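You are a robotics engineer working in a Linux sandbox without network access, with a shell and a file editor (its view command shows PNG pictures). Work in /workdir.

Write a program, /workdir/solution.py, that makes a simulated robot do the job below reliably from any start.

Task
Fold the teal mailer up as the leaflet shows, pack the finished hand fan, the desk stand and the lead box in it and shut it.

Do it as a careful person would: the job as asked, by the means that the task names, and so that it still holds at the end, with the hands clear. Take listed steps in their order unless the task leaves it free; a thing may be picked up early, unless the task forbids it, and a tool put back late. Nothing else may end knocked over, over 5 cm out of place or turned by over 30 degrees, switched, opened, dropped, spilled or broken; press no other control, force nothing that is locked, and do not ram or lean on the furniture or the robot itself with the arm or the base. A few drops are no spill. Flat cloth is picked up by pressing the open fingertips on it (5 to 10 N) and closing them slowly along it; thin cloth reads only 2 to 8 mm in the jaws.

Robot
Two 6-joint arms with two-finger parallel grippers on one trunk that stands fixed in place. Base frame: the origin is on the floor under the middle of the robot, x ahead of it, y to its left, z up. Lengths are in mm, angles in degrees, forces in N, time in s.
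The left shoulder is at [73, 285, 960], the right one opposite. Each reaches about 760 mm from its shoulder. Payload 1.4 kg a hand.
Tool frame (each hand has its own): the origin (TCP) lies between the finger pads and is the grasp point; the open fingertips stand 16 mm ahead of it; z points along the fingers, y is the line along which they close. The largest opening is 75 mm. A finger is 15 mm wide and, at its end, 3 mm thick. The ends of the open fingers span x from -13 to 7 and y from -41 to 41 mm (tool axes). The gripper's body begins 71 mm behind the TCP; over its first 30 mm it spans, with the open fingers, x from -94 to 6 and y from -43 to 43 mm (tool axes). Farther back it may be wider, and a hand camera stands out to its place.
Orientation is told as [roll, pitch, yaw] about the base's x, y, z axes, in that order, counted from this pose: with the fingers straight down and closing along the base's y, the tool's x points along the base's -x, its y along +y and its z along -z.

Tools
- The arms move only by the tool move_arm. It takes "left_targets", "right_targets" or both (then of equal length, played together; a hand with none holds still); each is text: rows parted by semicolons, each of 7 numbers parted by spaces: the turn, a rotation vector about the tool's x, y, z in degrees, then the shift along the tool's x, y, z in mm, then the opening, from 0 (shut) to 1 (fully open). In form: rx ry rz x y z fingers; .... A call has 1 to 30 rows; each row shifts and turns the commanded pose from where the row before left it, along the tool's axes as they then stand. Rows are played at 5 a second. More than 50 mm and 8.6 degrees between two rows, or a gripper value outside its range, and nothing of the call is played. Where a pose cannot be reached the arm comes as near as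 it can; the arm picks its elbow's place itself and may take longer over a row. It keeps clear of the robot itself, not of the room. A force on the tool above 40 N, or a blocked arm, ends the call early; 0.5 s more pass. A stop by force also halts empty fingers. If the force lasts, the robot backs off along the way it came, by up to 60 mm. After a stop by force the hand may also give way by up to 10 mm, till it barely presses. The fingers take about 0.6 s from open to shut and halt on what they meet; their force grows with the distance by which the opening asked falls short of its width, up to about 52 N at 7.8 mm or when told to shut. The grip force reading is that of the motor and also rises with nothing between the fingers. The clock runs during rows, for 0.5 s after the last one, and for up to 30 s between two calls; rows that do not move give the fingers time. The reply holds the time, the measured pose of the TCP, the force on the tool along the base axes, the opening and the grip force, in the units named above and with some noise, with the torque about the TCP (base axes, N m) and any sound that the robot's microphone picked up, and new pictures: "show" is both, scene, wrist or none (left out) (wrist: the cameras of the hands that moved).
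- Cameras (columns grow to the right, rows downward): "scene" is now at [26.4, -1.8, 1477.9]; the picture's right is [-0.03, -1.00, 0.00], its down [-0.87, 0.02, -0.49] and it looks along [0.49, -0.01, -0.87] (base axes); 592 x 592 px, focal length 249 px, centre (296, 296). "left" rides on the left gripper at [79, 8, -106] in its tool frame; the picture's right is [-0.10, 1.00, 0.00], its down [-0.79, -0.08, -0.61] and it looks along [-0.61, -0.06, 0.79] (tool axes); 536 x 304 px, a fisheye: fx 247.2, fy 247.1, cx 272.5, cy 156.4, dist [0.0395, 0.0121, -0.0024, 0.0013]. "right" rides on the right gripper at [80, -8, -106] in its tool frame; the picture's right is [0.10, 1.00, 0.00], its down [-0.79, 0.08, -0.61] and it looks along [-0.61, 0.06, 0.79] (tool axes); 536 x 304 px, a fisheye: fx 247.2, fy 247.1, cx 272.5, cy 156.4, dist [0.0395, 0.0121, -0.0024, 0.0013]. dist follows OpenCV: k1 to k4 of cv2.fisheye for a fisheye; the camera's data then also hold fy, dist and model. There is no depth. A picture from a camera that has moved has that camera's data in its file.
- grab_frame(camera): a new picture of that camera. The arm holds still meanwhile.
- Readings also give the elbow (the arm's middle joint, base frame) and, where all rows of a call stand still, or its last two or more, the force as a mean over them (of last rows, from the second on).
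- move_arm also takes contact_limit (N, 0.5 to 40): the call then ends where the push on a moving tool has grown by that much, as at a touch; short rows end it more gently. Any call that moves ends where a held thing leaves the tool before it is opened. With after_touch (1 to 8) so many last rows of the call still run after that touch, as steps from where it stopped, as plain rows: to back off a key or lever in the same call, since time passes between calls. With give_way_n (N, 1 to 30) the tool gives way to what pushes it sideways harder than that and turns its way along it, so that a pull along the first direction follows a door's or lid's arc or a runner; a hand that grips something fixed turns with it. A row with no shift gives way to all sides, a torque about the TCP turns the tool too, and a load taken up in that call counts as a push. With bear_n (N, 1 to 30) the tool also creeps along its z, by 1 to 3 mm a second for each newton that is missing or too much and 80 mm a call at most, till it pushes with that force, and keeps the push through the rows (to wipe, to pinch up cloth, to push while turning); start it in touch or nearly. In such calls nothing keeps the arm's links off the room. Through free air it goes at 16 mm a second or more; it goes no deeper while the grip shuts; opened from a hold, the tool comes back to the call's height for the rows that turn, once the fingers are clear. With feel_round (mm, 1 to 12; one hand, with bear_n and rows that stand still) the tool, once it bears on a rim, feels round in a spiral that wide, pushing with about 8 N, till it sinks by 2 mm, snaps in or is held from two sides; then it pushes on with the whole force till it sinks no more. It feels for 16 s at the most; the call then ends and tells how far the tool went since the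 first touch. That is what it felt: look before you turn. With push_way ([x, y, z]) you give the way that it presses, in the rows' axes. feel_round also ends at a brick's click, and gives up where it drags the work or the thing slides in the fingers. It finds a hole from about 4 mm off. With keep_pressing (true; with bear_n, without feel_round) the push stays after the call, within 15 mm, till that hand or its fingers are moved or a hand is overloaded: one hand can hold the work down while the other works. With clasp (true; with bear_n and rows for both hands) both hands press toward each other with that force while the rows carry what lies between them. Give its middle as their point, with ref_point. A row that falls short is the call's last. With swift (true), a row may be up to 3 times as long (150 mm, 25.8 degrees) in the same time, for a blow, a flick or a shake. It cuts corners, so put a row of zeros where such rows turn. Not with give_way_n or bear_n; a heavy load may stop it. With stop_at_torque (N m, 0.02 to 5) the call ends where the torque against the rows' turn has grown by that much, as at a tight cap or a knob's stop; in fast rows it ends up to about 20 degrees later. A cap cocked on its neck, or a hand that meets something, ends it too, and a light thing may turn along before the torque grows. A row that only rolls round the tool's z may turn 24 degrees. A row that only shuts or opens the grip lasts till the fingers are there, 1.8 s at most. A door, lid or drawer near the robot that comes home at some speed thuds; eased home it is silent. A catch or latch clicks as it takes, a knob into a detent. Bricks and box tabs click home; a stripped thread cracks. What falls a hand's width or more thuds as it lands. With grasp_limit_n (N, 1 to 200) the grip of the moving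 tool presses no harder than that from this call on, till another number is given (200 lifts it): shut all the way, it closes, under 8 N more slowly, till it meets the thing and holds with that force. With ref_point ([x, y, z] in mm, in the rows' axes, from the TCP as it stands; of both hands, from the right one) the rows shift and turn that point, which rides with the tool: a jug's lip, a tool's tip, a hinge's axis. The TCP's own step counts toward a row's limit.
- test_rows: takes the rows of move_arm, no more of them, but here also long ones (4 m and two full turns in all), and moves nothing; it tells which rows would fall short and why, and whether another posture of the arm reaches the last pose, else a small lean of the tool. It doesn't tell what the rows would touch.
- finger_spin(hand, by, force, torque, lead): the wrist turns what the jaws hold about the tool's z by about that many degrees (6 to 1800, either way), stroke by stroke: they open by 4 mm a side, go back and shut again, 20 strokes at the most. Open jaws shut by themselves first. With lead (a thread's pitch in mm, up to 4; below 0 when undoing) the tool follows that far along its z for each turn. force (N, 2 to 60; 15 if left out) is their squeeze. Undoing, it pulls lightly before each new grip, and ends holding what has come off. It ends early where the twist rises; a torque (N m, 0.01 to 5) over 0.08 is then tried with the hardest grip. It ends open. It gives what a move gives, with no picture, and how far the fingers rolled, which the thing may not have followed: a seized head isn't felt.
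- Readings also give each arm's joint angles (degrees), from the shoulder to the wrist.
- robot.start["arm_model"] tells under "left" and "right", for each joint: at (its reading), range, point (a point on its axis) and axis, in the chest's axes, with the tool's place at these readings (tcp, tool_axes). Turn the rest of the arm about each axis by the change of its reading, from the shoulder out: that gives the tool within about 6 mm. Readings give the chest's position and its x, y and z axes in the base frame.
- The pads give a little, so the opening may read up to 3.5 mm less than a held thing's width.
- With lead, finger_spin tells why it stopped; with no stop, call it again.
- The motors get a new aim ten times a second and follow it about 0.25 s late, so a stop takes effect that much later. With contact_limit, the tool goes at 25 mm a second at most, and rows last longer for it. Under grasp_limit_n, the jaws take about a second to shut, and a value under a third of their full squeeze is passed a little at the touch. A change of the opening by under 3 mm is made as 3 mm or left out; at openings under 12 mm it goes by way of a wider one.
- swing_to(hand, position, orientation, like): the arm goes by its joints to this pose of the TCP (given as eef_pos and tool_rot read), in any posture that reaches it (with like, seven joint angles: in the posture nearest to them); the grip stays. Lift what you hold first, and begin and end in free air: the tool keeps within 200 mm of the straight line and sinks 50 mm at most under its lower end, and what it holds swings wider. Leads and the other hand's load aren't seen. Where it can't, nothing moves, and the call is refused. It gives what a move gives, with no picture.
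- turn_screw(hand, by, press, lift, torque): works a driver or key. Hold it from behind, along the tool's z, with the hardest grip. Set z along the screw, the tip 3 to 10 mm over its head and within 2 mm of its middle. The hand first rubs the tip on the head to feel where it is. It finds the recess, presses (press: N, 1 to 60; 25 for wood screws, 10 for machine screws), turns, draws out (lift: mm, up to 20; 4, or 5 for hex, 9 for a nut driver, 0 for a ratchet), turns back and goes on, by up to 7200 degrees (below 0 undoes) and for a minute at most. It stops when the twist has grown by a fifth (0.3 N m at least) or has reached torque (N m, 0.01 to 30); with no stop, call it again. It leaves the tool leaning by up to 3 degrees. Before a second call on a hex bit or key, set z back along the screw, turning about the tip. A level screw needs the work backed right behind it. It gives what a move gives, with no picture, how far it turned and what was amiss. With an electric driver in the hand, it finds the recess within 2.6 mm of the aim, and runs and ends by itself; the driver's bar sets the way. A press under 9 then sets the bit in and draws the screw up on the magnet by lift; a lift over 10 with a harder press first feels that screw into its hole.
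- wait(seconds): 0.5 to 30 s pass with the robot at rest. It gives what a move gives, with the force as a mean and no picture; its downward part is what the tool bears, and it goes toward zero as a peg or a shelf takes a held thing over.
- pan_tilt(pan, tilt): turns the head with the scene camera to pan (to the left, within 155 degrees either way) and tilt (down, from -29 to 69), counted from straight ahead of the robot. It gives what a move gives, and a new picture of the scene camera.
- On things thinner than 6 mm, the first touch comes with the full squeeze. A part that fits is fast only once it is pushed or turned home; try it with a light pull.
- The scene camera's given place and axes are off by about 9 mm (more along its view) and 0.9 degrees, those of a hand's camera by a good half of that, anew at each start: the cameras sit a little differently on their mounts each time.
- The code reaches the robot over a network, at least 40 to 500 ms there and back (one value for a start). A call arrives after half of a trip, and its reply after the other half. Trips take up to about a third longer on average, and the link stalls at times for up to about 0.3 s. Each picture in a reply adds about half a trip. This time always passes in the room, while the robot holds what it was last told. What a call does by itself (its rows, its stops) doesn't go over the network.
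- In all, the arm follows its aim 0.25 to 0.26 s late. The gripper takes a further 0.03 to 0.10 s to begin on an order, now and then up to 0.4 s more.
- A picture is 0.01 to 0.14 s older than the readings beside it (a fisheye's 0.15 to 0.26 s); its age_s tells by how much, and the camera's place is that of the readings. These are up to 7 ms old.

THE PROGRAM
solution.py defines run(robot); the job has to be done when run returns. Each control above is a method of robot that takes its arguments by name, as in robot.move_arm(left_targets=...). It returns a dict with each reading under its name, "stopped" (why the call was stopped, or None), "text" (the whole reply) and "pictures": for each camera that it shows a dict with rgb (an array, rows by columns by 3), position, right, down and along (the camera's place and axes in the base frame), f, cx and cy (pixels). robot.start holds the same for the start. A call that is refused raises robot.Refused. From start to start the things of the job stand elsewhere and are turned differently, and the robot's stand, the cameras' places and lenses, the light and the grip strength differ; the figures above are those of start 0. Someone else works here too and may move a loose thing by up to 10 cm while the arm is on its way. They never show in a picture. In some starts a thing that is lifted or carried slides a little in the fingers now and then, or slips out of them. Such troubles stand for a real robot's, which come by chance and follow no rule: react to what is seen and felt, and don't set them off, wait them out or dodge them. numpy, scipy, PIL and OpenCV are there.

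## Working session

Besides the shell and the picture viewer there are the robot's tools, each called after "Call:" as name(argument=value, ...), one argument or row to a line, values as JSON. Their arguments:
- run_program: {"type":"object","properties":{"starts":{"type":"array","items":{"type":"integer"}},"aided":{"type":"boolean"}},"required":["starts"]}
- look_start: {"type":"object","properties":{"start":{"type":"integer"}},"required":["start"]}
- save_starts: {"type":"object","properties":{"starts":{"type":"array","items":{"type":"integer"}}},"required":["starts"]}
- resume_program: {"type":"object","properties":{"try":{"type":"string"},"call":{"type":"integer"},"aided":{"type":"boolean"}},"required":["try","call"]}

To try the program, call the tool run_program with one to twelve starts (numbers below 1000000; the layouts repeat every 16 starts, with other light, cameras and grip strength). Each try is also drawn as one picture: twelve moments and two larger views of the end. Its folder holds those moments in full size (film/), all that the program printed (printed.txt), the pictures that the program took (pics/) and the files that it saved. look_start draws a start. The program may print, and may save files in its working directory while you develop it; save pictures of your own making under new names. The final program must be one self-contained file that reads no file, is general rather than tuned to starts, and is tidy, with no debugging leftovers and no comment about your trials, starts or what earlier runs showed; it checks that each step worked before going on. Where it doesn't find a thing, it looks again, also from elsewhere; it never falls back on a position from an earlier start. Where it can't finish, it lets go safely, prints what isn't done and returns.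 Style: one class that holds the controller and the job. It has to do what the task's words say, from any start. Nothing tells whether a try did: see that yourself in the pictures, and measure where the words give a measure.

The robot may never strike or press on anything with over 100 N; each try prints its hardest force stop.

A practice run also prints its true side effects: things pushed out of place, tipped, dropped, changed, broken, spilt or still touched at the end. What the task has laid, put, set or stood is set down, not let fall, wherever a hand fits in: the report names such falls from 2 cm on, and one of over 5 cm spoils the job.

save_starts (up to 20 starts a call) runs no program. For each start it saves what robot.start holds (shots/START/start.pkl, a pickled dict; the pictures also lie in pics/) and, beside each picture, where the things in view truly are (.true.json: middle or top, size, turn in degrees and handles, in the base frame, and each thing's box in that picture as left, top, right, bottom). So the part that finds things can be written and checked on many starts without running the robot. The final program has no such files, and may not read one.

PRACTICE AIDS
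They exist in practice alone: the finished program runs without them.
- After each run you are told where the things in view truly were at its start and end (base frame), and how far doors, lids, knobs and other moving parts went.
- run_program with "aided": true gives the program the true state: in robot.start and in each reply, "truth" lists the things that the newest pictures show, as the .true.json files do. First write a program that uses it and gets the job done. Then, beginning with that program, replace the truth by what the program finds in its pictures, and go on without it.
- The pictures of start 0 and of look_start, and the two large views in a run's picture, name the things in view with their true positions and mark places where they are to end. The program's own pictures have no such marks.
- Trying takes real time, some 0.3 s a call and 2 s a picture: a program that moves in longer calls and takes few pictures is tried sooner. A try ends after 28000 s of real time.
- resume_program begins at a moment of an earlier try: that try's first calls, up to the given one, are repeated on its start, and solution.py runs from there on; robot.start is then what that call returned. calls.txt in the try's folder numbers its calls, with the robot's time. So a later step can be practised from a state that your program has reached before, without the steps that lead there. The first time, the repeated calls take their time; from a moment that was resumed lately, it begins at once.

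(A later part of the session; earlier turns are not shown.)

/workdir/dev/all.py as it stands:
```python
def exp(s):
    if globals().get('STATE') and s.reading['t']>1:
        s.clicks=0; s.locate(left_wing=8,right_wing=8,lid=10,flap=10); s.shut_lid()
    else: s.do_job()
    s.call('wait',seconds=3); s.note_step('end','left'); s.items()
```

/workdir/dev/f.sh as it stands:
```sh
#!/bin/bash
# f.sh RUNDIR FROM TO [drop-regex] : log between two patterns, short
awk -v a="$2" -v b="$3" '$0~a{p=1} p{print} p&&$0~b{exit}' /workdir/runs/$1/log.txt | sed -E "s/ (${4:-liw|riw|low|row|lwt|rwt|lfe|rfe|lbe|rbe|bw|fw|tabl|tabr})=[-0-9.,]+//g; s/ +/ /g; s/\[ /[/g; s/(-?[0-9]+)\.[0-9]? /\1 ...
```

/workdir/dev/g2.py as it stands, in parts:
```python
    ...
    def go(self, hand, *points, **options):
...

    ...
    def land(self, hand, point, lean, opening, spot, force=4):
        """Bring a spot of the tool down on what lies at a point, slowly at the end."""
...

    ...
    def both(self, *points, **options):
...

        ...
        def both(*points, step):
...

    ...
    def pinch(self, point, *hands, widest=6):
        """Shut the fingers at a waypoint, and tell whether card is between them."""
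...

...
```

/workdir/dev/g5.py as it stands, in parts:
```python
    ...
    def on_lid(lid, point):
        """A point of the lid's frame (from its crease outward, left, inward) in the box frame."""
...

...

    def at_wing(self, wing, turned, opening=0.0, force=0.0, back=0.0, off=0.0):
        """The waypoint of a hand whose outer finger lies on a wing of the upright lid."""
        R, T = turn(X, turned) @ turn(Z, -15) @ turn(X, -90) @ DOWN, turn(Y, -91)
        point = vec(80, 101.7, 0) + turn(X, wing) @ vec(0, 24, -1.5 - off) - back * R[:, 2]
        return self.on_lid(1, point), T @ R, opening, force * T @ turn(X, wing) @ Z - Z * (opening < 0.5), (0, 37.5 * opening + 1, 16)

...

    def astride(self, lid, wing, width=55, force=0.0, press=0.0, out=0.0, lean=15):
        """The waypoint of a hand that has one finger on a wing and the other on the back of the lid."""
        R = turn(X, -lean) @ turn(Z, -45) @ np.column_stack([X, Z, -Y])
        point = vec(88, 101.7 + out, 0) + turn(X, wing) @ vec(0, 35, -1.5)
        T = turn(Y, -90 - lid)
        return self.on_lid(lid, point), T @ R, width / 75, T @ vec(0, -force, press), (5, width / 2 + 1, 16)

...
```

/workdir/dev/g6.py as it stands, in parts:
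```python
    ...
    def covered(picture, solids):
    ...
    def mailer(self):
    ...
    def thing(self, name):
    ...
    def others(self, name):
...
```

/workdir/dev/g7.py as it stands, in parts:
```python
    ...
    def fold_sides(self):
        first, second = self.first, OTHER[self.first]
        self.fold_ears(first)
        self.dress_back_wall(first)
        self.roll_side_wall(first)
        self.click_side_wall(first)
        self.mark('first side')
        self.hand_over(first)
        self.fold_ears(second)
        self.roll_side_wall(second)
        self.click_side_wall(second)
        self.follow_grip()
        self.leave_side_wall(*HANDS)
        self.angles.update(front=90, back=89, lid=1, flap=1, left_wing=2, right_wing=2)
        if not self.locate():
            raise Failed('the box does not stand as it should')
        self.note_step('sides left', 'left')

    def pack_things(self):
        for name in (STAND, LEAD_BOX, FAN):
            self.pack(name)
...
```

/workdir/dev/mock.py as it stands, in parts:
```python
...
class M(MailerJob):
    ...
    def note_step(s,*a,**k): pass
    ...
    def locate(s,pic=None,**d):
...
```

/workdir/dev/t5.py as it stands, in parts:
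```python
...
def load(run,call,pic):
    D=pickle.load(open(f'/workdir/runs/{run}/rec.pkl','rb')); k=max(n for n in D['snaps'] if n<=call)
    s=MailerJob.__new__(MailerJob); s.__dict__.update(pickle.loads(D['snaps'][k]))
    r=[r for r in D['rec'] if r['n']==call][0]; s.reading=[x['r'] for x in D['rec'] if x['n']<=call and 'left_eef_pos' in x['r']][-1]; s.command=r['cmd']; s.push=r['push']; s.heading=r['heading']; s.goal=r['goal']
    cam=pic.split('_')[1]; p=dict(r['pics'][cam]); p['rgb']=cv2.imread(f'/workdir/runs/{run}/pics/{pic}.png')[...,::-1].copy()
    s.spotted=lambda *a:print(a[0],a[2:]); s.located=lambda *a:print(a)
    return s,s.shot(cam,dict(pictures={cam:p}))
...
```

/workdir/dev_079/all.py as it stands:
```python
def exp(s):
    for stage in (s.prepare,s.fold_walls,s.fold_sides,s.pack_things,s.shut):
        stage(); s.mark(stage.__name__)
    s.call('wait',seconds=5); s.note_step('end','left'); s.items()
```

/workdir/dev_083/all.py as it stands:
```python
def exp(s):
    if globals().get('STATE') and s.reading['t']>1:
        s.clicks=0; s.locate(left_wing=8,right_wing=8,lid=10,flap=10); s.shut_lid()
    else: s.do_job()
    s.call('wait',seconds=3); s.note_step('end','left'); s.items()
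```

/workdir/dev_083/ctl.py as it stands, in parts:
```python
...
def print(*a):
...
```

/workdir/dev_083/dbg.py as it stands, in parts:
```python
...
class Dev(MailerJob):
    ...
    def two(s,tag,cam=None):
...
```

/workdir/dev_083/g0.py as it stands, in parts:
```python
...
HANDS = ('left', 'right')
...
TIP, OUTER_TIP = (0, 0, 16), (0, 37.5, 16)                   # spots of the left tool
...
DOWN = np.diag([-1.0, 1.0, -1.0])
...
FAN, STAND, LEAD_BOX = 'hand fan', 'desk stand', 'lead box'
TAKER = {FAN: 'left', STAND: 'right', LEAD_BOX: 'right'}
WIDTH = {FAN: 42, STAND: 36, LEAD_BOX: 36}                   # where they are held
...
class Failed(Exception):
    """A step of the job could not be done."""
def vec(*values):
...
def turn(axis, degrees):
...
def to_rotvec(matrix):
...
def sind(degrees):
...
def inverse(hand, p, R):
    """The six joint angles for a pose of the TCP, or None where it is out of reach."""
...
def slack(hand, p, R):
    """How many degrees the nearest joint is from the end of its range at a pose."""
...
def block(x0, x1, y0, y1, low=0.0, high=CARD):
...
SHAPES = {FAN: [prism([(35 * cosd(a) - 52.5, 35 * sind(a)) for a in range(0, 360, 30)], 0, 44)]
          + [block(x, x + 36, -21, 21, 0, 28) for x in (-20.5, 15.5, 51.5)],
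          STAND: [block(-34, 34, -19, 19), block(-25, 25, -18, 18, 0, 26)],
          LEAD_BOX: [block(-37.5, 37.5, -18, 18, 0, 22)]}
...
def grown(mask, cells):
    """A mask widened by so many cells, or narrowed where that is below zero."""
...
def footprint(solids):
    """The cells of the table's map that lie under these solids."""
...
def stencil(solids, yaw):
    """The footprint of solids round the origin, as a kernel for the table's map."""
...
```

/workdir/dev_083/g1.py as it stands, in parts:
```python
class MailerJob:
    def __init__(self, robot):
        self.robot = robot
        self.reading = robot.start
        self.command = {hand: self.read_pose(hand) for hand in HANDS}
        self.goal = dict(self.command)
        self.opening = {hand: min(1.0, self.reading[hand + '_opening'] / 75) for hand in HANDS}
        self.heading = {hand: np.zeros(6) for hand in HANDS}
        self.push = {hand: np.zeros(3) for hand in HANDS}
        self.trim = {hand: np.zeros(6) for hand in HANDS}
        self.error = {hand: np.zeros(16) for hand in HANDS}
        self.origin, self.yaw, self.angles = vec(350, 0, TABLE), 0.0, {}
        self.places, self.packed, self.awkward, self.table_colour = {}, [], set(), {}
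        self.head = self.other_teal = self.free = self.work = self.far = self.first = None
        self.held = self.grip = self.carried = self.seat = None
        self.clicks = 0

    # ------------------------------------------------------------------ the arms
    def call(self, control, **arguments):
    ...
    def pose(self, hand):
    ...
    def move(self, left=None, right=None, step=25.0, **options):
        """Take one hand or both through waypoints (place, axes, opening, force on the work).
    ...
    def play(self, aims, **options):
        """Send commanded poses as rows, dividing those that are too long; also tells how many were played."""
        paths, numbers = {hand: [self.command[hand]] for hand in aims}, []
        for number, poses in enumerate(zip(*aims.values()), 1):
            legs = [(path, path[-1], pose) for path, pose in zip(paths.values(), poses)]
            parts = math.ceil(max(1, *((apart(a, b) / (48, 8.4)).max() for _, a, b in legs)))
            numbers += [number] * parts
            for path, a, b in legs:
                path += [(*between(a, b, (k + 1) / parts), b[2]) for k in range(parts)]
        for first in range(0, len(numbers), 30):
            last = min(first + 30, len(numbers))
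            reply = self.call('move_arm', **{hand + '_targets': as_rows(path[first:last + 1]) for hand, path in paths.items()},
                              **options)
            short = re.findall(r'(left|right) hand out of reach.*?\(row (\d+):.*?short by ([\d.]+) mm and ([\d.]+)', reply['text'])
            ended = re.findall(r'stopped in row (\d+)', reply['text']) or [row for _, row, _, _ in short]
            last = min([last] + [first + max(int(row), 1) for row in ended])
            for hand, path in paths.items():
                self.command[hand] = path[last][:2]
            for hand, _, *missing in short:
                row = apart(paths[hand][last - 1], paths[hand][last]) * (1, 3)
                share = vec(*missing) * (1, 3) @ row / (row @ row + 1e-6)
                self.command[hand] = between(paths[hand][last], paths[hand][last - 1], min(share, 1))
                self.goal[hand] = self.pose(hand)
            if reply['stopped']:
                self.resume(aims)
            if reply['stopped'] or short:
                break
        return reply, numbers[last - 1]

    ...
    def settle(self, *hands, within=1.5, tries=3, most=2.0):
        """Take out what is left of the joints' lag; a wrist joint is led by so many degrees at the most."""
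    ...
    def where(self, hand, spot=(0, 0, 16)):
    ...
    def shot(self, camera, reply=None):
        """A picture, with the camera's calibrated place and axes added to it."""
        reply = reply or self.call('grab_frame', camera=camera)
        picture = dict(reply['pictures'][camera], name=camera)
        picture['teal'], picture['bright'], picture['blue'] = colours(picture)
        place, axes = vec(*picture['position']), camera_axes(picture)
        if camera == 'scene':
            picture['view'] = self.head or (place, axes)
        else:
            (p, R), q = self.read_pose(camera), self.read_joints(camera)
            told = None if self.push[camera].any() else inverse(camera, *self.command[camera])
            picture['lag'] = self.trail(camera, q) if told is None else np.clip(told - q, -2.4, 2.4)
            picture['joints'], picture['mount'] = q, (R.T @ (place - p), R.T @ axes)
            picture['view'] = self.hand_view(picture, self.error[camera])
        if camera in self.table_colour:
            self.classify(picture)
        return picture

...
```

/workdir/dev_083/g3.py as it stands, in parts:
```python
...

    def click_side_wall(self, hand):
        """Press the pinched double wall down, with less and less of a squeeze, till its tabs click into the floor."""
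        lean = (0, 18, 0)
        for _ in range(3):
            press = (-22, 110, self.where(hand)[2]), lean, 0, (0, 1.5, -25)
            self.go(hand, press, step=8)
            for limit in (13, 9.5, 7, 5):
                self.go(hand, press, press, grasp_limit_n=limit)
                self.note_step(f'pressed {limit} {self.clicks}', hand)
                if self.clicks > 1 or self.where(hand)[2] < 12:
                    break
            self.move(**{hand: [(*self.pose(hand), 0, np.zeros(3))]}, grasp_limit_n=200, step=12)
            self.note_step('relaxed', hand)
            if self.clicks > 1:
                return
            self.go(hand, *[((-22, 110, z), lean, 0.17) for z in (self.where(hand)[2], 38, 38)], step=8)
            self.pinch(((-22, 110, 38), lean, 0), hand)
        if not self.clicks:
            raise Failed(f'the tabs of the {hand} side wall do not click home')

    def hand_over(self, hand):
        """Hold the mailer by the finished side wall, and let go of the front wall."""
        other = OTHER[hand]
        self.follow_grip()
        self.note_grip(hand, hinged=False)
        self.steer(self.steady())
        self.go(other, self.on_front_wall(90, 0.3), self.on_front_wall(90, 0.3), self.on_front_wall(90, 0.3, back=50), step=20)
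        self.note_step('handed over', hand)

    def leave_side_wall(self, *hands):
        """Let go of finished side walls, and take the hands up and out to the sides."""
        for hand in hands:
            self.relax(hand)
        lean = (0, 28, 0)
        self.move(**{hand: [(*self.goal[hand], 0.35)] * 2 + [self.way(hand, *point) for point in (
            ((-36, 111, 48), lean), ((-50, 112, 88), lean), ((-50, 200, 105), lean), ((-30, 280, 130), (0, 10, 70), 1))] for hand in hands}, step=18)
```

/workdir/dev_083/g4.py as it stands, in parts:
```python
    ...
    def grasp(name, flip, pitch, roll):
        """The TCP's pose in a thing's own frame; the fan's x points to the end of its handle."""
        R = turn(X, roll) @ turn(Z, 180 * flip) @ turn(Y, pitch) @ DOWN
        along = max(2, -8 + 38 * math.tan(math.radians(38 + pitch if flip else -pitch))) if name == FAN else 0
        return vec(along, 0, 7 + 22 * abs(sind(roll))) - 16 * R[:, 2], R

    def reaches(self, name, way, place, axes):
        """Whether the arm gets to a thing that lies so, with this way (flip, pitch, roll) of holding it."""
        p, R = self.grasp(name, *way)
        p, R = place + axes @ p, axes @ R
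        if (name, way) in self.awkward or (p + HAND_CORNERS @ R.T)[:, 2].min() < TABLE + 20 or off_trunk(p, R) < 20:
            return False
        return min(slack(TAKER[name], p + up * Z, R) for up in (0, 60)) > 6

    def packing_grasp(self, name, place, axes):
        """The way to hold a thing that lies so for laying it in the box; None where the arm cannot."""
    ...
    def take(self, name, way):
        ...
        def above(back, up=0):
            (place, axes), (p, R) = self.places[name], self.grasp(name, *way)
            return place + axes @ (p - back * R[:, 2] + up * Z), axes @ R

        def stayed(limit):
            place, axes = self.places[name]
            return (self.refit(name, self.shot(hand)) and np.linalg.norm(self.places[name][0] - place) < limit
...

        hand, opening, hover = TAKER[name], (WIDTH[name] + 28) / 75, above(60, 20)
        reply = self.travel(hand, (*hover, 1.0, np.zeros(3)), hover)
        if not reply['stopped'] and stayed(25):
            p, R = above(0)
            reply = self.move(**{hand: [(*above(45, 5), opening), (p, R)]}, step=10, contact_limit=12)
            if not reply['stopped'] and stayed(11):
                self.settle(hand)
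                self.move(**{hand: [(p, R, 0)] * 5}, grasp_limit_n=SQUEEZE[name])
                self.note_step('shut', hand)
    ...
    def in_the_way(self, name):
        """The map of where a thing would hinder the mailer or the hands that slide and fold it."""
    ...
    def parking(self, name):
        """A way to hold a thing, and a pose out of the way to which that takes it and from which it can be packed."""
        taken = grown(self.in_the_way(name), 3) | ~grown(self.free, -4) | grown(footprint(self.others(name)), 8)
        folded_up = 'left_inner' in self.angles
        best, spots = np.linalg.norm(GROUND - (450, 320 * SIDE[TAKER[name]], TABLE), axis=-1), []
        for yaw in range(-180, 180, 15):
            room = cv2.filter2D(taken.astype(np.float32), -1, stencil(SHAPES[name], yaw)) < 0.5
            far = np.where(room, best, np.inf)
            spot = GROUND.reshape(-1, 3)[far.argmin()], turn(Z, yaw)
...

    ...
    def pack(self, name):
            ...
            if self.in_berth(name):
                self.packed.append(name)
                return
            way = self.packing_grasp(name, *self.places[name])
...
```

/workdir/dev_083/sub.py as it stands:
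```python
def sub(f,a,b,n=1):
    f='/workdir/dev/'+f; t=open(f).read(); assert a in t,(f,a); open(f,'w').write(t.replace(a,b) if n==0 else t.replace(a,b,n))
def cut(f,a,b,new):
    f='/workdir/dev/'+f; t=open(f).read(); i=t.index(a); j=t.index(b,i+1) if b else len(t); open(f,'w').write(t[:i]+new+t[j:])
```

View /workdir/view/a.png

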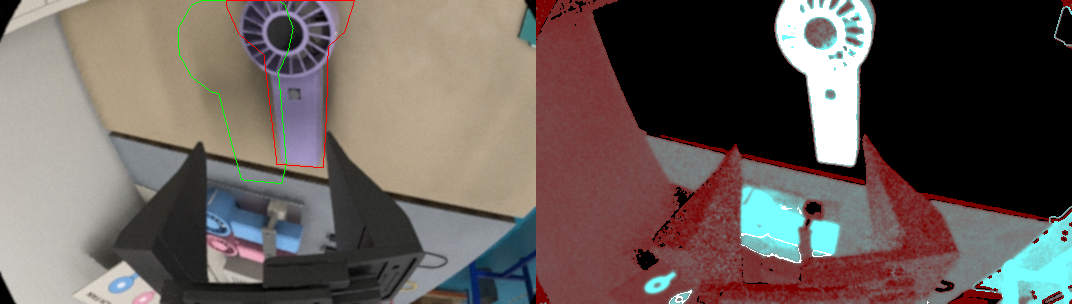

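```bash
cd /workdir; cat > dev/t6.py <<'E'
exec(open('/workdir/dev/t5.py').read().split("if __name__")[0])
D=pickle.load(open('/workdir/runs/084_start0/rec.pkl','rb'))
for r in D['rec']:
    if r['n'] in (100,101,102,103):
        x=r['r']; print(r['n'],r['control'],x.get('t'),x.get('left_eef_pos'),x.get('left_tool_rot'),x.get('left_joint angles'),'cmd',r['cmd']['left'][0],inverse('left',*r['cmd']['left']),'goal',r['goal']['left'][0],x.get('left_wrist_force'), r['pics'].get('left',{}).get('position'),r['pics'].get('left',{}).get('age_s'))
        if r['n']==101: print(r['args']); print(x['text'][:600])
s,p=load('084_start0',102,'123_left'); print(p['view'][0],p['position'],p['lag'],p['mount'][0],s.error['left'])
E
python3 dev/t6.py; sed -n 100,104p runs/084_start0/calls.txt; cat runs/084_start0/pics/123_left.json | head -c 600
```

```text
100 grab_frame None None None None cmd [228.8 419.6 961. ] [-28.1   0.5 110.1  76.4  91.7 -28.5] goal [240. 430. 960.] None None None
101 move_arm 188.3 [615.7, 223.1, 825.6] [-8.7, -6.4, 97.2] [6.0, 71.2, 0.0, 27.4, 74.2, 98.2, 102.1] cmd [615.5 223.4 824.2] [  6.2  71.6  27.   74.7  99.  103.2] goal [620.5 221.1 845.8] [-2.2, 1.4, -0.7] None None
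{'left_targets': '-1.255 -1.692 -4.409 -24.922 -3.193 3.005 1.000; -1.255 -1.692 -4.409 -24.502 -5.169 3.643 1.000; -0.848 0.126 -6.392 -23.653 -17.263 6.553 1.000; -0.822 0.109 -6.389 -21.568 -19.919 6.284 1.000; -1.080 1.563 -6.286 -12.981 -21.393 4.767 1.000; -1.610 2.211 -6.216 -7.665 -21.268 3.255 1.000; 1.882 -4.402 -5.684 -26.369 -28.232 5.418 1.000; 0.258 -1.014 -5.367 -9.183 -22.702 4.829 1.000; 0.265 -1.020 -5.365 -6.933 -23.412 5.086 1.000; -0.142 -0.657 -5.307 -2.985 -22.196 5.060 1.000; -2.111 0.616 -5.040 5.070 -14.240 4.027 1.000; 0.272 -1.133 -5.365 -0.595 -24.392 4.856 1.000; 5.907 0.383 -5.806 1.771 -40.695 3.487 1.000; 1.917 -0.373 -5.408 4.476 -23.802 7.003 1.000; 1.760 -1.407 -5.424 3.731 -22.409 8.517 1.000; 1.895 -1.556 -5.461 5.579 -21.756 9.089 1.000; -1.942 -0.629 -4.938 10.918 -3.886 8.903 1.000; 1.863 -0.447 -5.447 12.825 -19.393 8.644 1.000; 0.000 0.000 -0.000 0.000 -0.000 -0.000 1.000'}
t: 188.3
left_eef_pos: [615.7, 223.1, 825.6]
left_tool_rot: [-8.7, -6.4, 97.2]
left_wrist_force: [-2.2, 1.4, -0.7]
left_moment: [-0.04, 0.01, -0.01]
left_opening: 75.0
left_grasp_force: 0.1
left_joint angles: [6.0, 71.2, 0.0, 27.4, 74.2, 98.2, 102.1]
left_elbow: [328.9, 272.1, 1044.8]
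right_eef_pos: [244.3, -425.8, 956.1]
right_tool_rot: [0.9, 0.5, 2.8]
right_wrist_force: [0.2, -0.8, 0.3]
right_moment: [-0.03, 0.08, 0.02]
right_opening: 75.0
right_grasp_force: 0.1
right_joint angles: [-28.8, -1.6, 0.0, 111.7, 70.8, 89.5, -31.6]
right_elbow: [71.0, -305.9, 1224.0]
left joints allow a turn about
102 grab_frame None None None None cmd [615.5 223.4 824.2] [  6.2  71.6  27.   74.7  99.  103.2] goal [620.5 221.1 845.8] None [603.  130.6 914. ] 0.25
103 move_arm 189.9 [620.9, 223.6, 902.9] [-14.7, -4.9, 98.4] [5.9, 63.2, 0.0, 26.9, 76.8, 98.2, 102.7] cmd [619.6 223.3 918.3] [  5.9  61.9  26.   78.1  98.3 103.1] goal [620.5 221.1 910. ] [-0.7, 0.2, -0.7] None None
[587.2 124.1 922.9] [603.  130.6 914. ] [ 0.3  0.3 -0.4  0.4  0.9  1. ] [  79.8    9.1 -100.4] [  0.2  -0.3  -0.   -4.1  -0.2  -0.6 -18.8   1.9   1.6  -0.8   5.4   5.8  -1.3   0.1   0.4  -0.2]
100 183.3 s grab_frame
101 188.3 s move_arm
102 188.4 s grab_frame
103 189.9 s move_arm
104 193.9 s move_arm
{"position": [603.0, 130.6, 914.0], "right": [-0.9924, -0.0157, -0.1221], "down": [-0.0978, 0.7026, 0.7049], "along": [0.0747, 0.7114, -0.6987], "f": 247.2, "cx": 272.5, "cy": 156.4, "fy": 247.1, "dist": [0.0395, 0.0121, -0.0024, 0.0013], "model": "fisheye", "age_s": 0.25}
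```

```bash
cd /workdir; W=200 dev/f.sh 084_start0 "MARK surveyed" "spot.78" | head -20; cat > dev/t6.py <<'E'
exec(open('/workdir/dev/t5.py').read().split("if __name__")[0])
D=pickle.load(open('/workdir/runs/084_start0/rec.pkl','rb'))
calls=[r['n'] for r in D['rec'] if r['control']=='grab_frame' and 'left' in r['pics'] and r['n']>43]
files=sorted(glob.glob('/workdir/runs/084_start0/pics/*_left.png'))[-len(calls):]
ims=[]
for c,f in list(zip(calls,files))[:4]:
    s,p=load('084_start0',c,f.split('/')[-1][:-4]); a=p['rgb'][...,::-1].copy()
    for sol,col in ((s.thing(FAN),(0,255,0)),(s.mailer(),(0,0,255))):
        m=s.covered(p,sol).astype(np.uint8); cv2.drawContours(a,cv2.findContours(m,0,1)[0],-1,col,1)
    print(c,f,p['joints'],p['position']); ims.append(a)
cv2.imwrite('view/a.png',np.vstack([np.hstack(ims[:2]),np.hstack(ims[2:])]))
E
python3 dev/t6.py
```

```text
== MARK surveyed call 43 t 66.9
aside hand fan (0, -5, -15) [645 228 ] [520 340 740] 105
 spot[45] hand fan left [620 213 95] d= [-21 -11] 0 q 0.67 0.09
 spot[48] hand fan scene [645 228 94] d= [4 3] -0 q 0.94 0.07
[49 82s] aside: l [-149 538 204] e=[-1 -2 0] F=[1 0 0] o=75 | box 402 -107 2 0 
aside hand fan (0, -5, -15) [645 228 ] [520 340 740] 105
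 spot[51] hand fan left [635 221 95 ] d= [-6 -2] -0 q 0.72 0.03
 spot[53] hand fan left [649 225 96] d= [8 0] 1 q 0.73 0.02
 spot[57] hand fan scene [639 227 95] d= [4 4] -0 q 0.94 0.07
[58 102s] aside: l [-150 537 204] e=[-1 -3 0] F=[0 0 1] o=75 | box 402 -107 2 0 
aside hand fan (0, -5, -15) [639 227 ] [520 340 740] 105
 spot[60] hand fan left [597 200 94] d= [-38 -22] -1 q 0.66 0.14
 spot[63] hand fan scene [639 227 95] d= [4 4] -0 q 0.94 0.06
[64 113s] aside: l [-152 536 201] e=[-4 -4 -2] F=[1 0 1] o=75 | box 402 -107 2 0 
aside hand fan (0, -5, -15) [639 227 ] [520 340 740] 105
 spot[66] hand fan left [603 197 95] d= [-31 -25] -0 q 0.67 0.15
 spot[69] hand fan scene [639 227 95] d= [4 4] -0 q 0.94 0.07
[70 125s] aside: l [-152 536 201 ] e=[-4 -4 -3 ] F=[0 1 0] o=75 | box 402 -107 2 0 
aside hand fan (0, -5, -15) [639 227 ] [520 340 740] 105
 spot[72] hand fan left [600 199 94] d= [-35 -23] -1 q 0.66 0.15
45 /workdir/runs/084_start0/pics/055_left.png [  5.7  68.4  30.9  66.7  98.1 101.5] [617.  131.7 933.7]
51 /workdir/runs/084_start0/pics/063_left.png [  5.6  66.8  33.4  65.3  98.1 101.4] [615.6 132.5 937. ]
53 /workdir/runs/084_start0/pics/066_left.png [  5.5  76.9  31.6  60.8  98.3 100.4] [617.2 133.  851.9]
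60 /workdir/runs/084_start0/pics/074_left.png [  6.   72.2  25.4  75.5  98.2 101.9] [602.6 130.2 914.2]
```

View /workdir/view/a.png

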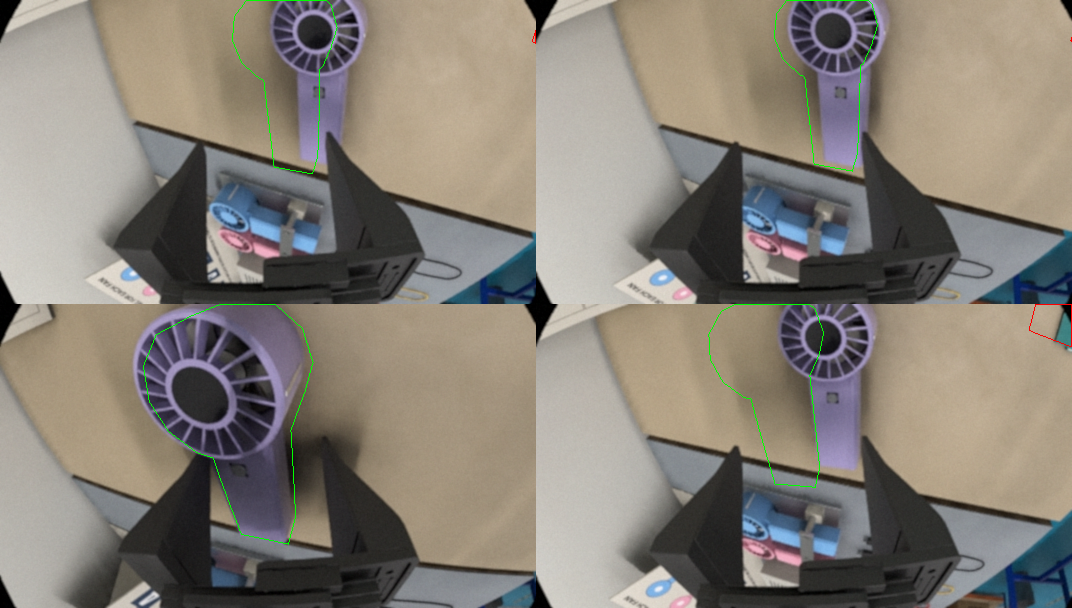

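```bash
cd /workdir; grep -h "^aside" runs/08[34]_start*/log.txt /dev/null | wc -l; for d in runs/083_start{1,2,3,7,12} runs/084_start*; do echo "$d: $(grep -h '^survey' $d/log.txt | cut -c8-40) $(grep -h '^aside' $d/log.txt | sed -E 's/aside (hand |desk |lead )//; s/ +/ /g; s/ 740\.? ?//g; s/\.[0-9]?//g; s/\[ /[/g' | uniq | head -6| tr '\n' ';')"; done | cut -c6-330
```

```text
59
083_start1: [385.  56. 740.] 756.0 fan (1, -5, 0) [501 414] [524 404] -90;stand (0, -5, 0) [374 -262] [512 -304] 0;box (0, -35, 0) [655 -120] [620 -308] 0;
083_start2: [385. -45. 740.] 664.0 fan (0, -5, 0) [343 338] [520 336] -90;box (0, -5, 0) [394 -356] [496 -320] -90;stand (1, -5, -5) [602 -312] [408 -320] -180;
083_start3: [385.  56. 740.] 704.0 fan (0, -5, 0) [426 402] [532 404] 105;stand (1, -5, 0) [367 -258] [512 -304] -180;box (1, -30, 0) [625 -175] [516 -236] -180;
083_start7: [385.  45. 740.] 756.0 fan (1, -10, 0) [587 280] [532 396] 105;box (0, -5, 0) [362 -276] [516 -320] 0;
083_start12: [385. -45. 740.] 756.0 stand (1, -25, 0) [319 -354] [628 -412] -180;stand (1, -25, 0) [631 -410] [448 -320] -180;fan (0, -45, -15) [717 300] [448 320] 0;
084_start0: [385. -45. 740.] 812.0 fan (0, -5, -15) [645 228] [520 340] 105;fan (0, -5, -15) [639 227] [520 340] 105;fan (0, -5, -15) [640 227] [520 340] 105;fan (0, -5, -15) [639 227] [520 340] 105;
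084_start10: [385. 100. 740.] 756.0 fan (1, -5, 0) [457 470] [532 444] 105;stand (0, -5, 0) [417 -203] [512 -256] 0;box (0, -30, 0) [627 -133] [516 -188] 0;
084_start11: [385.  45. 740.] 708.0 stand (1, 0, 0) [263 -304] [512 -320] -180;fan (0, -15, -20) [658 383] [448 320] 0;
084_start13: [385. 100. 740.] 712.0 fan (0, -10, 0) [529 494] [524 460] 90;stand (1, -5, 0) [397 -188] [536 -256] -180;
084_start14: [385. -45. 740.] 656.0 fan (0, -5, 0) [481 290] [520 336] -90;stand (1, -5, 0) [415 -345] [512 -376] -180;
084_start15: [385. -45. 740.] 708.0 fan (0, -5, 0) [524 270] [520 336] -90;stand (1, 0, 0) [256 -362] [512 -404] -180;
084_start4: [385.  45. 740.] 712.0 fan (0, -5, 0) [550 310] [524 396] -90;stand (0, -5, 0) [421 -286] [512 -320] 0;box (0, -5, -25) [656 -134] [412 -364] 0;box (0, -5, -25) [658 -134] [412 -364] 0;box (1, 0, -25) [678 -131] [412 -364] -180;box (0, -30, -25) [687 -127] [412 -364] 0;
084_start5: [385.  45. 740.] 764.0 fan (0, -5, 0) [466 372] [524 396] -90;
084_start6: [385. -45. 740.] 656.0 fan (1, -5, 0) [525 239] [520 336] -90;stand (1, 5, 0) [234 -335] [500 -320] -90;box (0, -5, 0) [335 -346] [516 -408] 0;
084_start8: [385.  56. 740.] 708.0 fan (1, -10, 0) [581 308] [524 404] -90;box (1, 0, 5) [381 -193] [612 -320] -75;box (1, 0, 5) [614 -315] [448 -308] -180;
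084_start9: [385.  52. 740.] 708.0 fan (0, -5, 0) [544 350] [532 404] 105;stand (0, -5, 0) [288 -258] [512 -308] 0;
```

```bash
cd /workdir; grep -n "def leave_side_wall" -A12 dev/g3.py; grep -n "def land" -A16 dev/g2.py; grep -n "def hold\b" -A12 dev/g2.py; grep -n "def follow_grip" -B14 -A22 dev/g3.py; head -c 1500 dev/tp.py
```

```text
185:    def leave_side_wall(self, *hands):
186-        """Let go of finished side walls, and take the hands up and out to the sides."""
187-        for hand in hands:
188-            self.relax(hand)
189-        lean = (0, 28, 0)
190-        self.move(**{hand: [(*self.goal[hand], 0.35)] * 2 + [self.way(hand, *point) for point in (
191-            ((-36, 111, 48), lean), ((-50, 112, 88), lean), ((-50, 200, 105), lean), ((-30, 280, 130), (0, 10, 70), 1))] for hand in hands}, step=18)
32:    def land(self, hand, point, lean, opening, spot, force=4):
33-        """Bring a spot of the tool down on what lies at a point, slowly at the end."""
34-        point, free = vec(*point), (0, 0, 0)
35-        self.go(hand, (point + 28 * Z, lean, opening, free, spot), step=22)
36-        self.go(hand, (point + 11 * Z, lean, opening, free, spot), step=9)
37-        self.go(hand, (point, lean, opening, (0, 0, -force), spot), step=3.5)
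38-
39-    def pry_wing(self, hand, lean, force):
40-        """Bend a flat wing by a fingertip that presses on its cut edge, so that it stays a little off the table."""
41-        def way(a, push, beyond=0.0):
42-            return vec(206, 101.7, 0) + (56.3 + beyond) * vec(0, cosd(a), sind(a)), lean, 1, push, OUTER_TIP
43-
44-        self.land(hand, way(0, 0, 8)[0], lean, 1, OUTER_TIP, 1.5)
45-        self.go(hand, way(0, -2.5 * Z, 5), way(0, -force * Y - 2.5 * Z), step=4)
46-        self.go(hand, *[way(a, -force * (1 - a / 90) * Y + Z * min(a / 8, 1.5)) for a in np.linspace(0, 26, 9)[1:]], step=4)
47-        self.call('wait', seconds=1)
48-        self.note_step('pried', hand, OUTER_TIP)
17:    def hold(self, hand, point, lean, force=11):
18-        """Press the box's floor down with the shut fingertips."""
19-        x, y = point
20-        self.go(hand, ((x, y + 40, 100), lean, 0), step=40)
21-        if not self.angles:
22-            self.locate()
23-        self.land(hand, (x, y, 3), lean, 0, TIP)
24-        self.go(hand, ((x, y, 3), lean, 0, (0, 0, -force)), step=6)
25-        self.held = hand, (x, y), lean, force
26-
27-    def let_go(self):
28-        hand, (x, y), lean, _ = self.held
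29-        self.go(hand, ((x, y, 3), lean), ((x, y + 40, 100), lean), step=35)
1-    def note_grip(self, hand, hinged=True):
2-        """Note how the hand lies on the front wall, or on a fixed wall, while the floor is on the table."""
3-        p, R = self.pose(hand)
4-        R = self.axes().T @ R
5-        normal = R[:, 1] * np.sign(R[0, 1])
6-        T = turn(Y, math.degrees(math.atan2(normal[0], normal[2]))) if hinged else np.eye(3)
7-        self.grip = hand, T.T @ (self.to_box(p) - FRONT_CREASE), T.T @ R, hinged
8-
9:    def follow_grip(self):
10-        """Tell the mailer's place from the hand that holds it."""
11-        hand, p, R, _ = self.grip
12-        place, axes = self.pose(hand)
13-        across = axes @ R.T @ Y
14-        self.yaw = math.degrees(math.atan2(-across[0], across[1]))
15-        self.origin = (place - axes @ R.T @ p - self.axes() @ FRONT_CREASE) * (1, 1, 0) + TABLE * Z
16-        self.debug('  grip says', self.origin, round(self.yaw, 1))
17-
18-    def steady(self, wall=88, down=8, heel=0):
19-        """The waypoint of the hand that holds the mailer; heel lifts the left side."""
20-        _, p, R, hinged = self.grip
21-        T, H, edge = turn(Y, wall * hinged), turn(X, heel), vec(0, -113 * np.sign(heel), 0)
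22-        return self.at(edge + H @ (FRONT_CREASE + T @ p - edge), H @ T @ R, 0, -down * Z, (0, 0, 0))
23-
24-    def steer(self, *points, **options):
25-        return self.move(**{self.grip[0]: points}, **options)
26-
27-    def shift_box(self, x, y):
28-        """Slide the mailer to a place by its front wall, square to the robot."""
29-        self.steer(self.steady(down=2), step=10)
30-        self.origin, self.yaw = vec(x, y, TABLE), 0.0
31-        self.steer(self.steady(down=2), self.steady(), step=14)
exec(open('/workdir/dev/ov.py').read().split("if __name__")[0])
import time
N={'fw':'front','bw':'back','lid':'lid','tf':'flap'}
for h in HANDS:
    for k,n in (('fe','front_ear'),('be','back_ear'),('ow','outer'),('wt','top'),('iw','inner'),('lw','wing')): N[h[0]+k]=f'{h}_{n}'
Rec.located=lambda s,*a:None
rng=np.random.default_rng(1)
ims=[]
for arg in sys.argv[1:]:
    run,calls,free=arg.split(':'); s=Rec(run); free=free.split(',') if free else []
    ns=[n for n,r in s.rec.items() if 'scene' in r['pics'] and n in s.snaps or 'scene' in r['pics'] and n+1 in s.snaps]
    for n in ns[slice(*[int(v) if v else None for v in calls.split('/')])]:
        pic=s.load(n); s.table_colour={'scene':vec(165,148,123)}; s.classify(pic); s.other_teal=np.zeros((592,592),bool); s.other_teal[:222]=True
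        o,yaw,a=s.true; a={N[k]:v for k,v in a.items()}; a['floor']=s.truth['teal mailer']['tilt']; o=o+turn(Z,yaw)@vec(-64*(1-cosd(a['floor'])),0,0)
        if a['floor']<3: a['floor']=0
        s.origin=o+vec(*rng.normal(size=2)*14,0); s.yaw=yaw+rng.normal()*4; s.angles={k:(v+rng.normal()*(8 if k in free else 2) if abs(v)>3 or k in free else 0) for k,v in a.items()}
        t=time.time(); q=s.locate(pic,**{k:12 for k in free}); t=time.time()-t
        print(run,n,(s.origin-o)[:2],round(s.yaw-yaw,1),{k:f"{a.get(k,0):.0f}{s.angles[k]-a.get(k,0):+.0f}" for k in free},np.round(np.array(q)*100),round(t,1))
        im=cv2.resize(pic['rgb'][...,::-1],None,fx=1.5,fy=1.5); m=cv2.resize(s.covered(pic,s.ma
```

```bash
cd /workdir; cp -r dev dev_084; python3 - <<'E'
exec(open('/workdir/dev/sub.py').read())
# still hand pictures
sub('g1.py',"""        reply = reply or self.call('grab_frame', camera=camera)
""","""        if camera != 'scene':
            self.call('wait', seconds=0.5)                   # a hand's picture is older than its readings
        reply = reply or self.call('grab_frame', camera=camera)
""")
sub('g1.py',"self.places, self.packed, self.awkward, self.table_colour = {}, [], set(), {}","self.places, self.awkward, self.cramped, self.table_colour = {}, set(), set(), {}")
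sub('g1.py',"        self.clicks = 0\n","        self.clicks, self.tabs_home = 0, {}\n")
sub('g4.py',"                self.packed.append(name)\n","")
sub('g4.py',"vec(along, 0, 7 + 22 * abs(sind(roll)))","vec(along, 0, 7 + (12 if name == FAN else 3) * abs(sind(roll)))")
sub('g4.py',"return min(slack(TAKER[name], p + up * Z, R) for up in (0, 60)) > 6","return min(slack(TAKER[name], p - self.error[TAKER[name]][6:9] + up * Z, R) for up in (0, 60)) > 6")
sub('g4.py',"""        hand, opening, hover = TAKER[name], (WIDTH[name] + 28) / 75, above(60, 20)
""","""        hand, opening, hover = TAKER[name], (WIDTH[name] + (13 if name in self.cramped else 28)) / 75, above(60, 20)
""")
sub('g4.py',"""            if not reply['stopped'] and stayed(11):
""","""            if reply['stopped']:
                self.cramped ^= {name}
            elif stayed(11):
""")
sub('g4.py',"grown(footprint(self.others(name)), 8)\n","grown(footprint(self.others(name)), 6)\n")
sub('g4.py',"""        for yaw in range(-180, 180, 15):
            room = cv2.filter2D(taken.astype(np.float32), -1, stencil(SHAPES[name], yaw)) < 0.5
""","""        fingers = block(-20, 20, -WIDTH[name] / 2 - 16, WIDTH[name] / 2 + 16)
        for yaw in range(-180, 180, 15):
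            room = cv2.filter2D(taken.astype(np.float32), -1, stencil(SHAPES[name] + [fingers], yaw)) < 0.5
""")
# clicks
cut('g3.py',"    def click_side_wall","    def hand_over",'''    def click_side_wall(self, hand):
        """Press the pinched double wall down, with less and less of a squeeze, so that its tabs click into the floor."""
        lean = (0, 18, 0)
        for again in (False, True):
            if again:
                self.go(hand, *[((-22, 110, z), lean, 0.17) for z in (self.where(hand)[2], 38, 38)], step=8)
                self.pinch(((-22, 110, 38), lean, 0), hand)
            press = (-22, 110, self.where(hand)[2]), lean, 0, (0, 1.5, -25)
            self.go(hand, press, step=8)
            for limit in (13, 9.5, 7, 5):
                self.go(hand, press, press, grasp_limit_n=limit)
                self.note_step(f'pressed {limit} {self.clicks}', hand)
                if self.clicks > 1 or self.where(hand)[2] < 12:
                    break
            self.move(**{hand: [(*self.pose(hand), 0, np.zeros(3))]}, grasp_limit_n=200, step=12)
            self.note_step('relaxed', hand)
            if self.clicks > 1:
                break
        self.tabs_home[hand] = self.clicks

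    def press_side_wall(self, hand):
        """Press on top of a side wall with the shut fingertips, till both of its tabs have clicked."""
        lean, self.clicks = (-3, 15, 75), self.tabs_home[hand]
        for x, force in ((-10, 20), (-20, 26), (5, 26), (-10, 30)):
            if self.clicks > 1:
                return
            self.locate()
            self.go(hand, ((x - 20, 200, 125), lean, 0), ((x - 8, 110, 110), lean), step=30)
            self.settle(hand)
            self.land(hand, (x, 109, 69), lean, 0, TIP)
            self.note_step('on top', hand)
            self.go(hand, ((x, 109, 68), lean, 0, (0, 0, -force)), step=6)
            self.note_step(f'topped {self.clicks}', hand)
            self.go(hand, ((x, 109, 69), lean), ((x - 8, 110, 110), lean), ((-30, 280, 130), (0, 10, 70)), step=18)
        if not self.clicks:
            raise Failed(f'the tabs of the {hand} side wall do not click home')

''')
sub('g7.py',"""        self.note_step('sides left', 'left')
""","""        self.note_step('sides left', 'left')
        for hand in HANDS:
            self.press_side_wall(hand)
""")
# wings
cut('g5.py',"    def at_wing","    def astride",'''    def at_wing(self, wing, opening=0.0, back=0.0):
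        """The waypoint of a hand that pinches a wing of the upright lid."""
        R = turn(X, max(wing, 9)) @ turn(Z, -14) @ turn(X, -90) @ DOWN
        point = vec(70, 101.7, 0) + turn(X, wing) @ vec(0, 34, 0) - back * R[:, 2]
        return self.on_lid(1, point), turn(Y, -91) @ R, opening, -Z * (opening == 0)

    def fold_wings(self):
        """Pinch both wings, and bend each in turn past square while the other hand holds the box."""
        def as_seen(*stages):
            return {hand: [self.way(hand, *way(min(self.angles[hand + '_wing'], 70), *stage)) for stage in stages] for hand in HANDS}

        def arc(start, end):
            return [way(wing) for wing in np.linspace(start, end, 5)[1:]]

        way = self.at_wing
        for far in (112, 116, 120, None):
            self.both(((0, 270, 170), (45, 10, 20), 0.6), step=35)
            self.locate(left_wing=12, right_wing=12, lid=6)
            wings = self.angles['left_wing'], self.angles['right_wing']
            if min(wings) > (57 if far else 50):
                return
            if not far:
                raise Failed('the wings do not stay folded')
            self.move(**as_seen((0.6, 60)), step=35)
            self.move(**as_seen((0.6,)), step=14)
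            self.move(**as_seen(*[(0,)] * 5), grasp_limit_n=200)
            self.two('wings')
            if all(1 < self.reading[hand + '_opening'] < 6 for hand in HANDS):
                self.both(*arc(np.clip(max(wings), 5, 55), 55), step=14)
                for hand in HANDS:
                    self.go(hand, *arc(55, far), step=14)
                    self.call('wait', seconds=4)
                    self.two('held')
                    self.go(hand, *arc(far, 62), step=14)
                self.angles.update(left_wing=62, right_wing=62)
            self.move(**as_seen((0.6,), (0.6,), (0.6,), (0.6, 55)), step=14)

''')
E
grep -n "packed" dev/g*.py | grep -v "be packed"; python3 dev/mock.py; ls dev/*.py | xargs grep -l "parking"
```

```text
dev/g7.py:87:            print('The mailer is folded, packed and shut.')
right 45 375 483 {'lift_lid': (-9, 219), 'bend_back_wall': (-1, 35), 'leave_side_wall': (31, 14, 2.4, 'm5', 'tf', [-30.0, 112.0, 53.0]), 'lay': (19, 136, 0.0, 'f-root', 'fw', [-17.0, -2.0, 26.0]), 'fold_flap': (7, 194), 'tuck_wings': (2, 173)}
dev/g4.py
dev/tk.py
```

```bash
cd /workdir; sed -i "s/    s.spotted=lambda/    s.call=lambda *a,**k:None; s.spotted=lambda/" dev/t5.py; cat > dev/t7.py <<'E'
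exec(open('/workdir/dev/t5.py').read().split("if __name__")[0])
import os
for run in sorted(glob.glob('/workdir/runs/083_start*')+glob.glob('/workdir/runs/084_start*')):
    if '083' in run and run.split('start')[1] in ('5','10','14'): continue
    D=pickle.load(open(run+'/rec.pkl','rb')); k=min(n for n in D['snaps'])
    s=MailerJob.__new__(MailerJob); s.__dict__.update(pickle.loads(D['snaps'][k])); s.cramped=set(); out=[]
    for _ in range(6):
        names=[name for name in SHAPES if (footprint(s.thing(name))&s.in_the_way(name)).sum()>3]
        if not names: break
        for n in names:
            plan=s.parking(n)
            if plan: s.places[n]=plan[1]; out.append(f"{n[-4:]}{plan[0]}{plan[1][0][:2].astype(int)}{round(to_rotvec(plan[1][1])[2])}{'' if s.packing_grasp(n,*plan[1]) else '!'}"); break
        else: out.append('NO ROOM '+str(names)); break
    print(run[-11:],*out)
E
python3 dev/t7.py
```

```text
/083_start1  fan(1, -5, 0)[524 404]-90 tand(0, -5, 0)[ 556 -292]-90  box(0, -35, 0)[ 640 -296]0!
083_start12 tand(1, -25, 0)[ 628 -400]-180!
/083_start2  fan(0, -5, 0)[524 328]90  box(0, -5, 0)[ 516 -312]0
/083_start3  fan(0, -5, 0)[532 404]105 tand(1, -5, 0)[ 512 -292]-180  box(1, -20, -5)[ 516 -212]-180
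/083_start7  fan(1, -15, 0)[532 396]105  box(0, -5, 0)[ 516 -320]0
/084_start0  fan(0, -5, -20)[524 320]90 tand(1, -25, 0)[ 624 -328]-180!
084_start10  fan(1, -5, 0)[532 444]105 tand(0, -5, 0)[ 512 -244]0  box(0, -30, 0)[ 516 -164]0
084_start11 tand(1, 0, 0)[ 512 -324]-180
084_start13  fan(0, -10, 0)[524 460]90 tand(1, -5, 0)[ 544 -244]-180
084_start14  fan(0, -5, 0)[524 320]-90 tand(1, -5, 0)[ 512 -384]-180
084_start15  fan(0, -5, 0)[524 320]-90 tand(1, 0, 0)[ 592 -404]-75
/084_start4  fan(0, -10, 0)[524 396]-90 tand(0, -5, 0)[ 512 -320]0  box(1, 0, -20)[ 516 -240]-180
/084_start5  fan(0, -5, 0)[524 396]-90
/084_start6  fan(1, -5, 0)[524 320]-90 tand(1, 5, 0)[ 512 -320]-180  box(0, -5, 0)[ 540 -404]0
/084_start8  fan(1, -10, 0)[524 404]-90  box(1, -20, 0)[ 612 -308]-180
/084_start9  fan(0, -5, 0)[532 404]105 tand(0, -5, 0)[ 512 -296]0
```

```bash
cd /workdir; python3 dev/mk.py all.py
```

```text
(no output)
```

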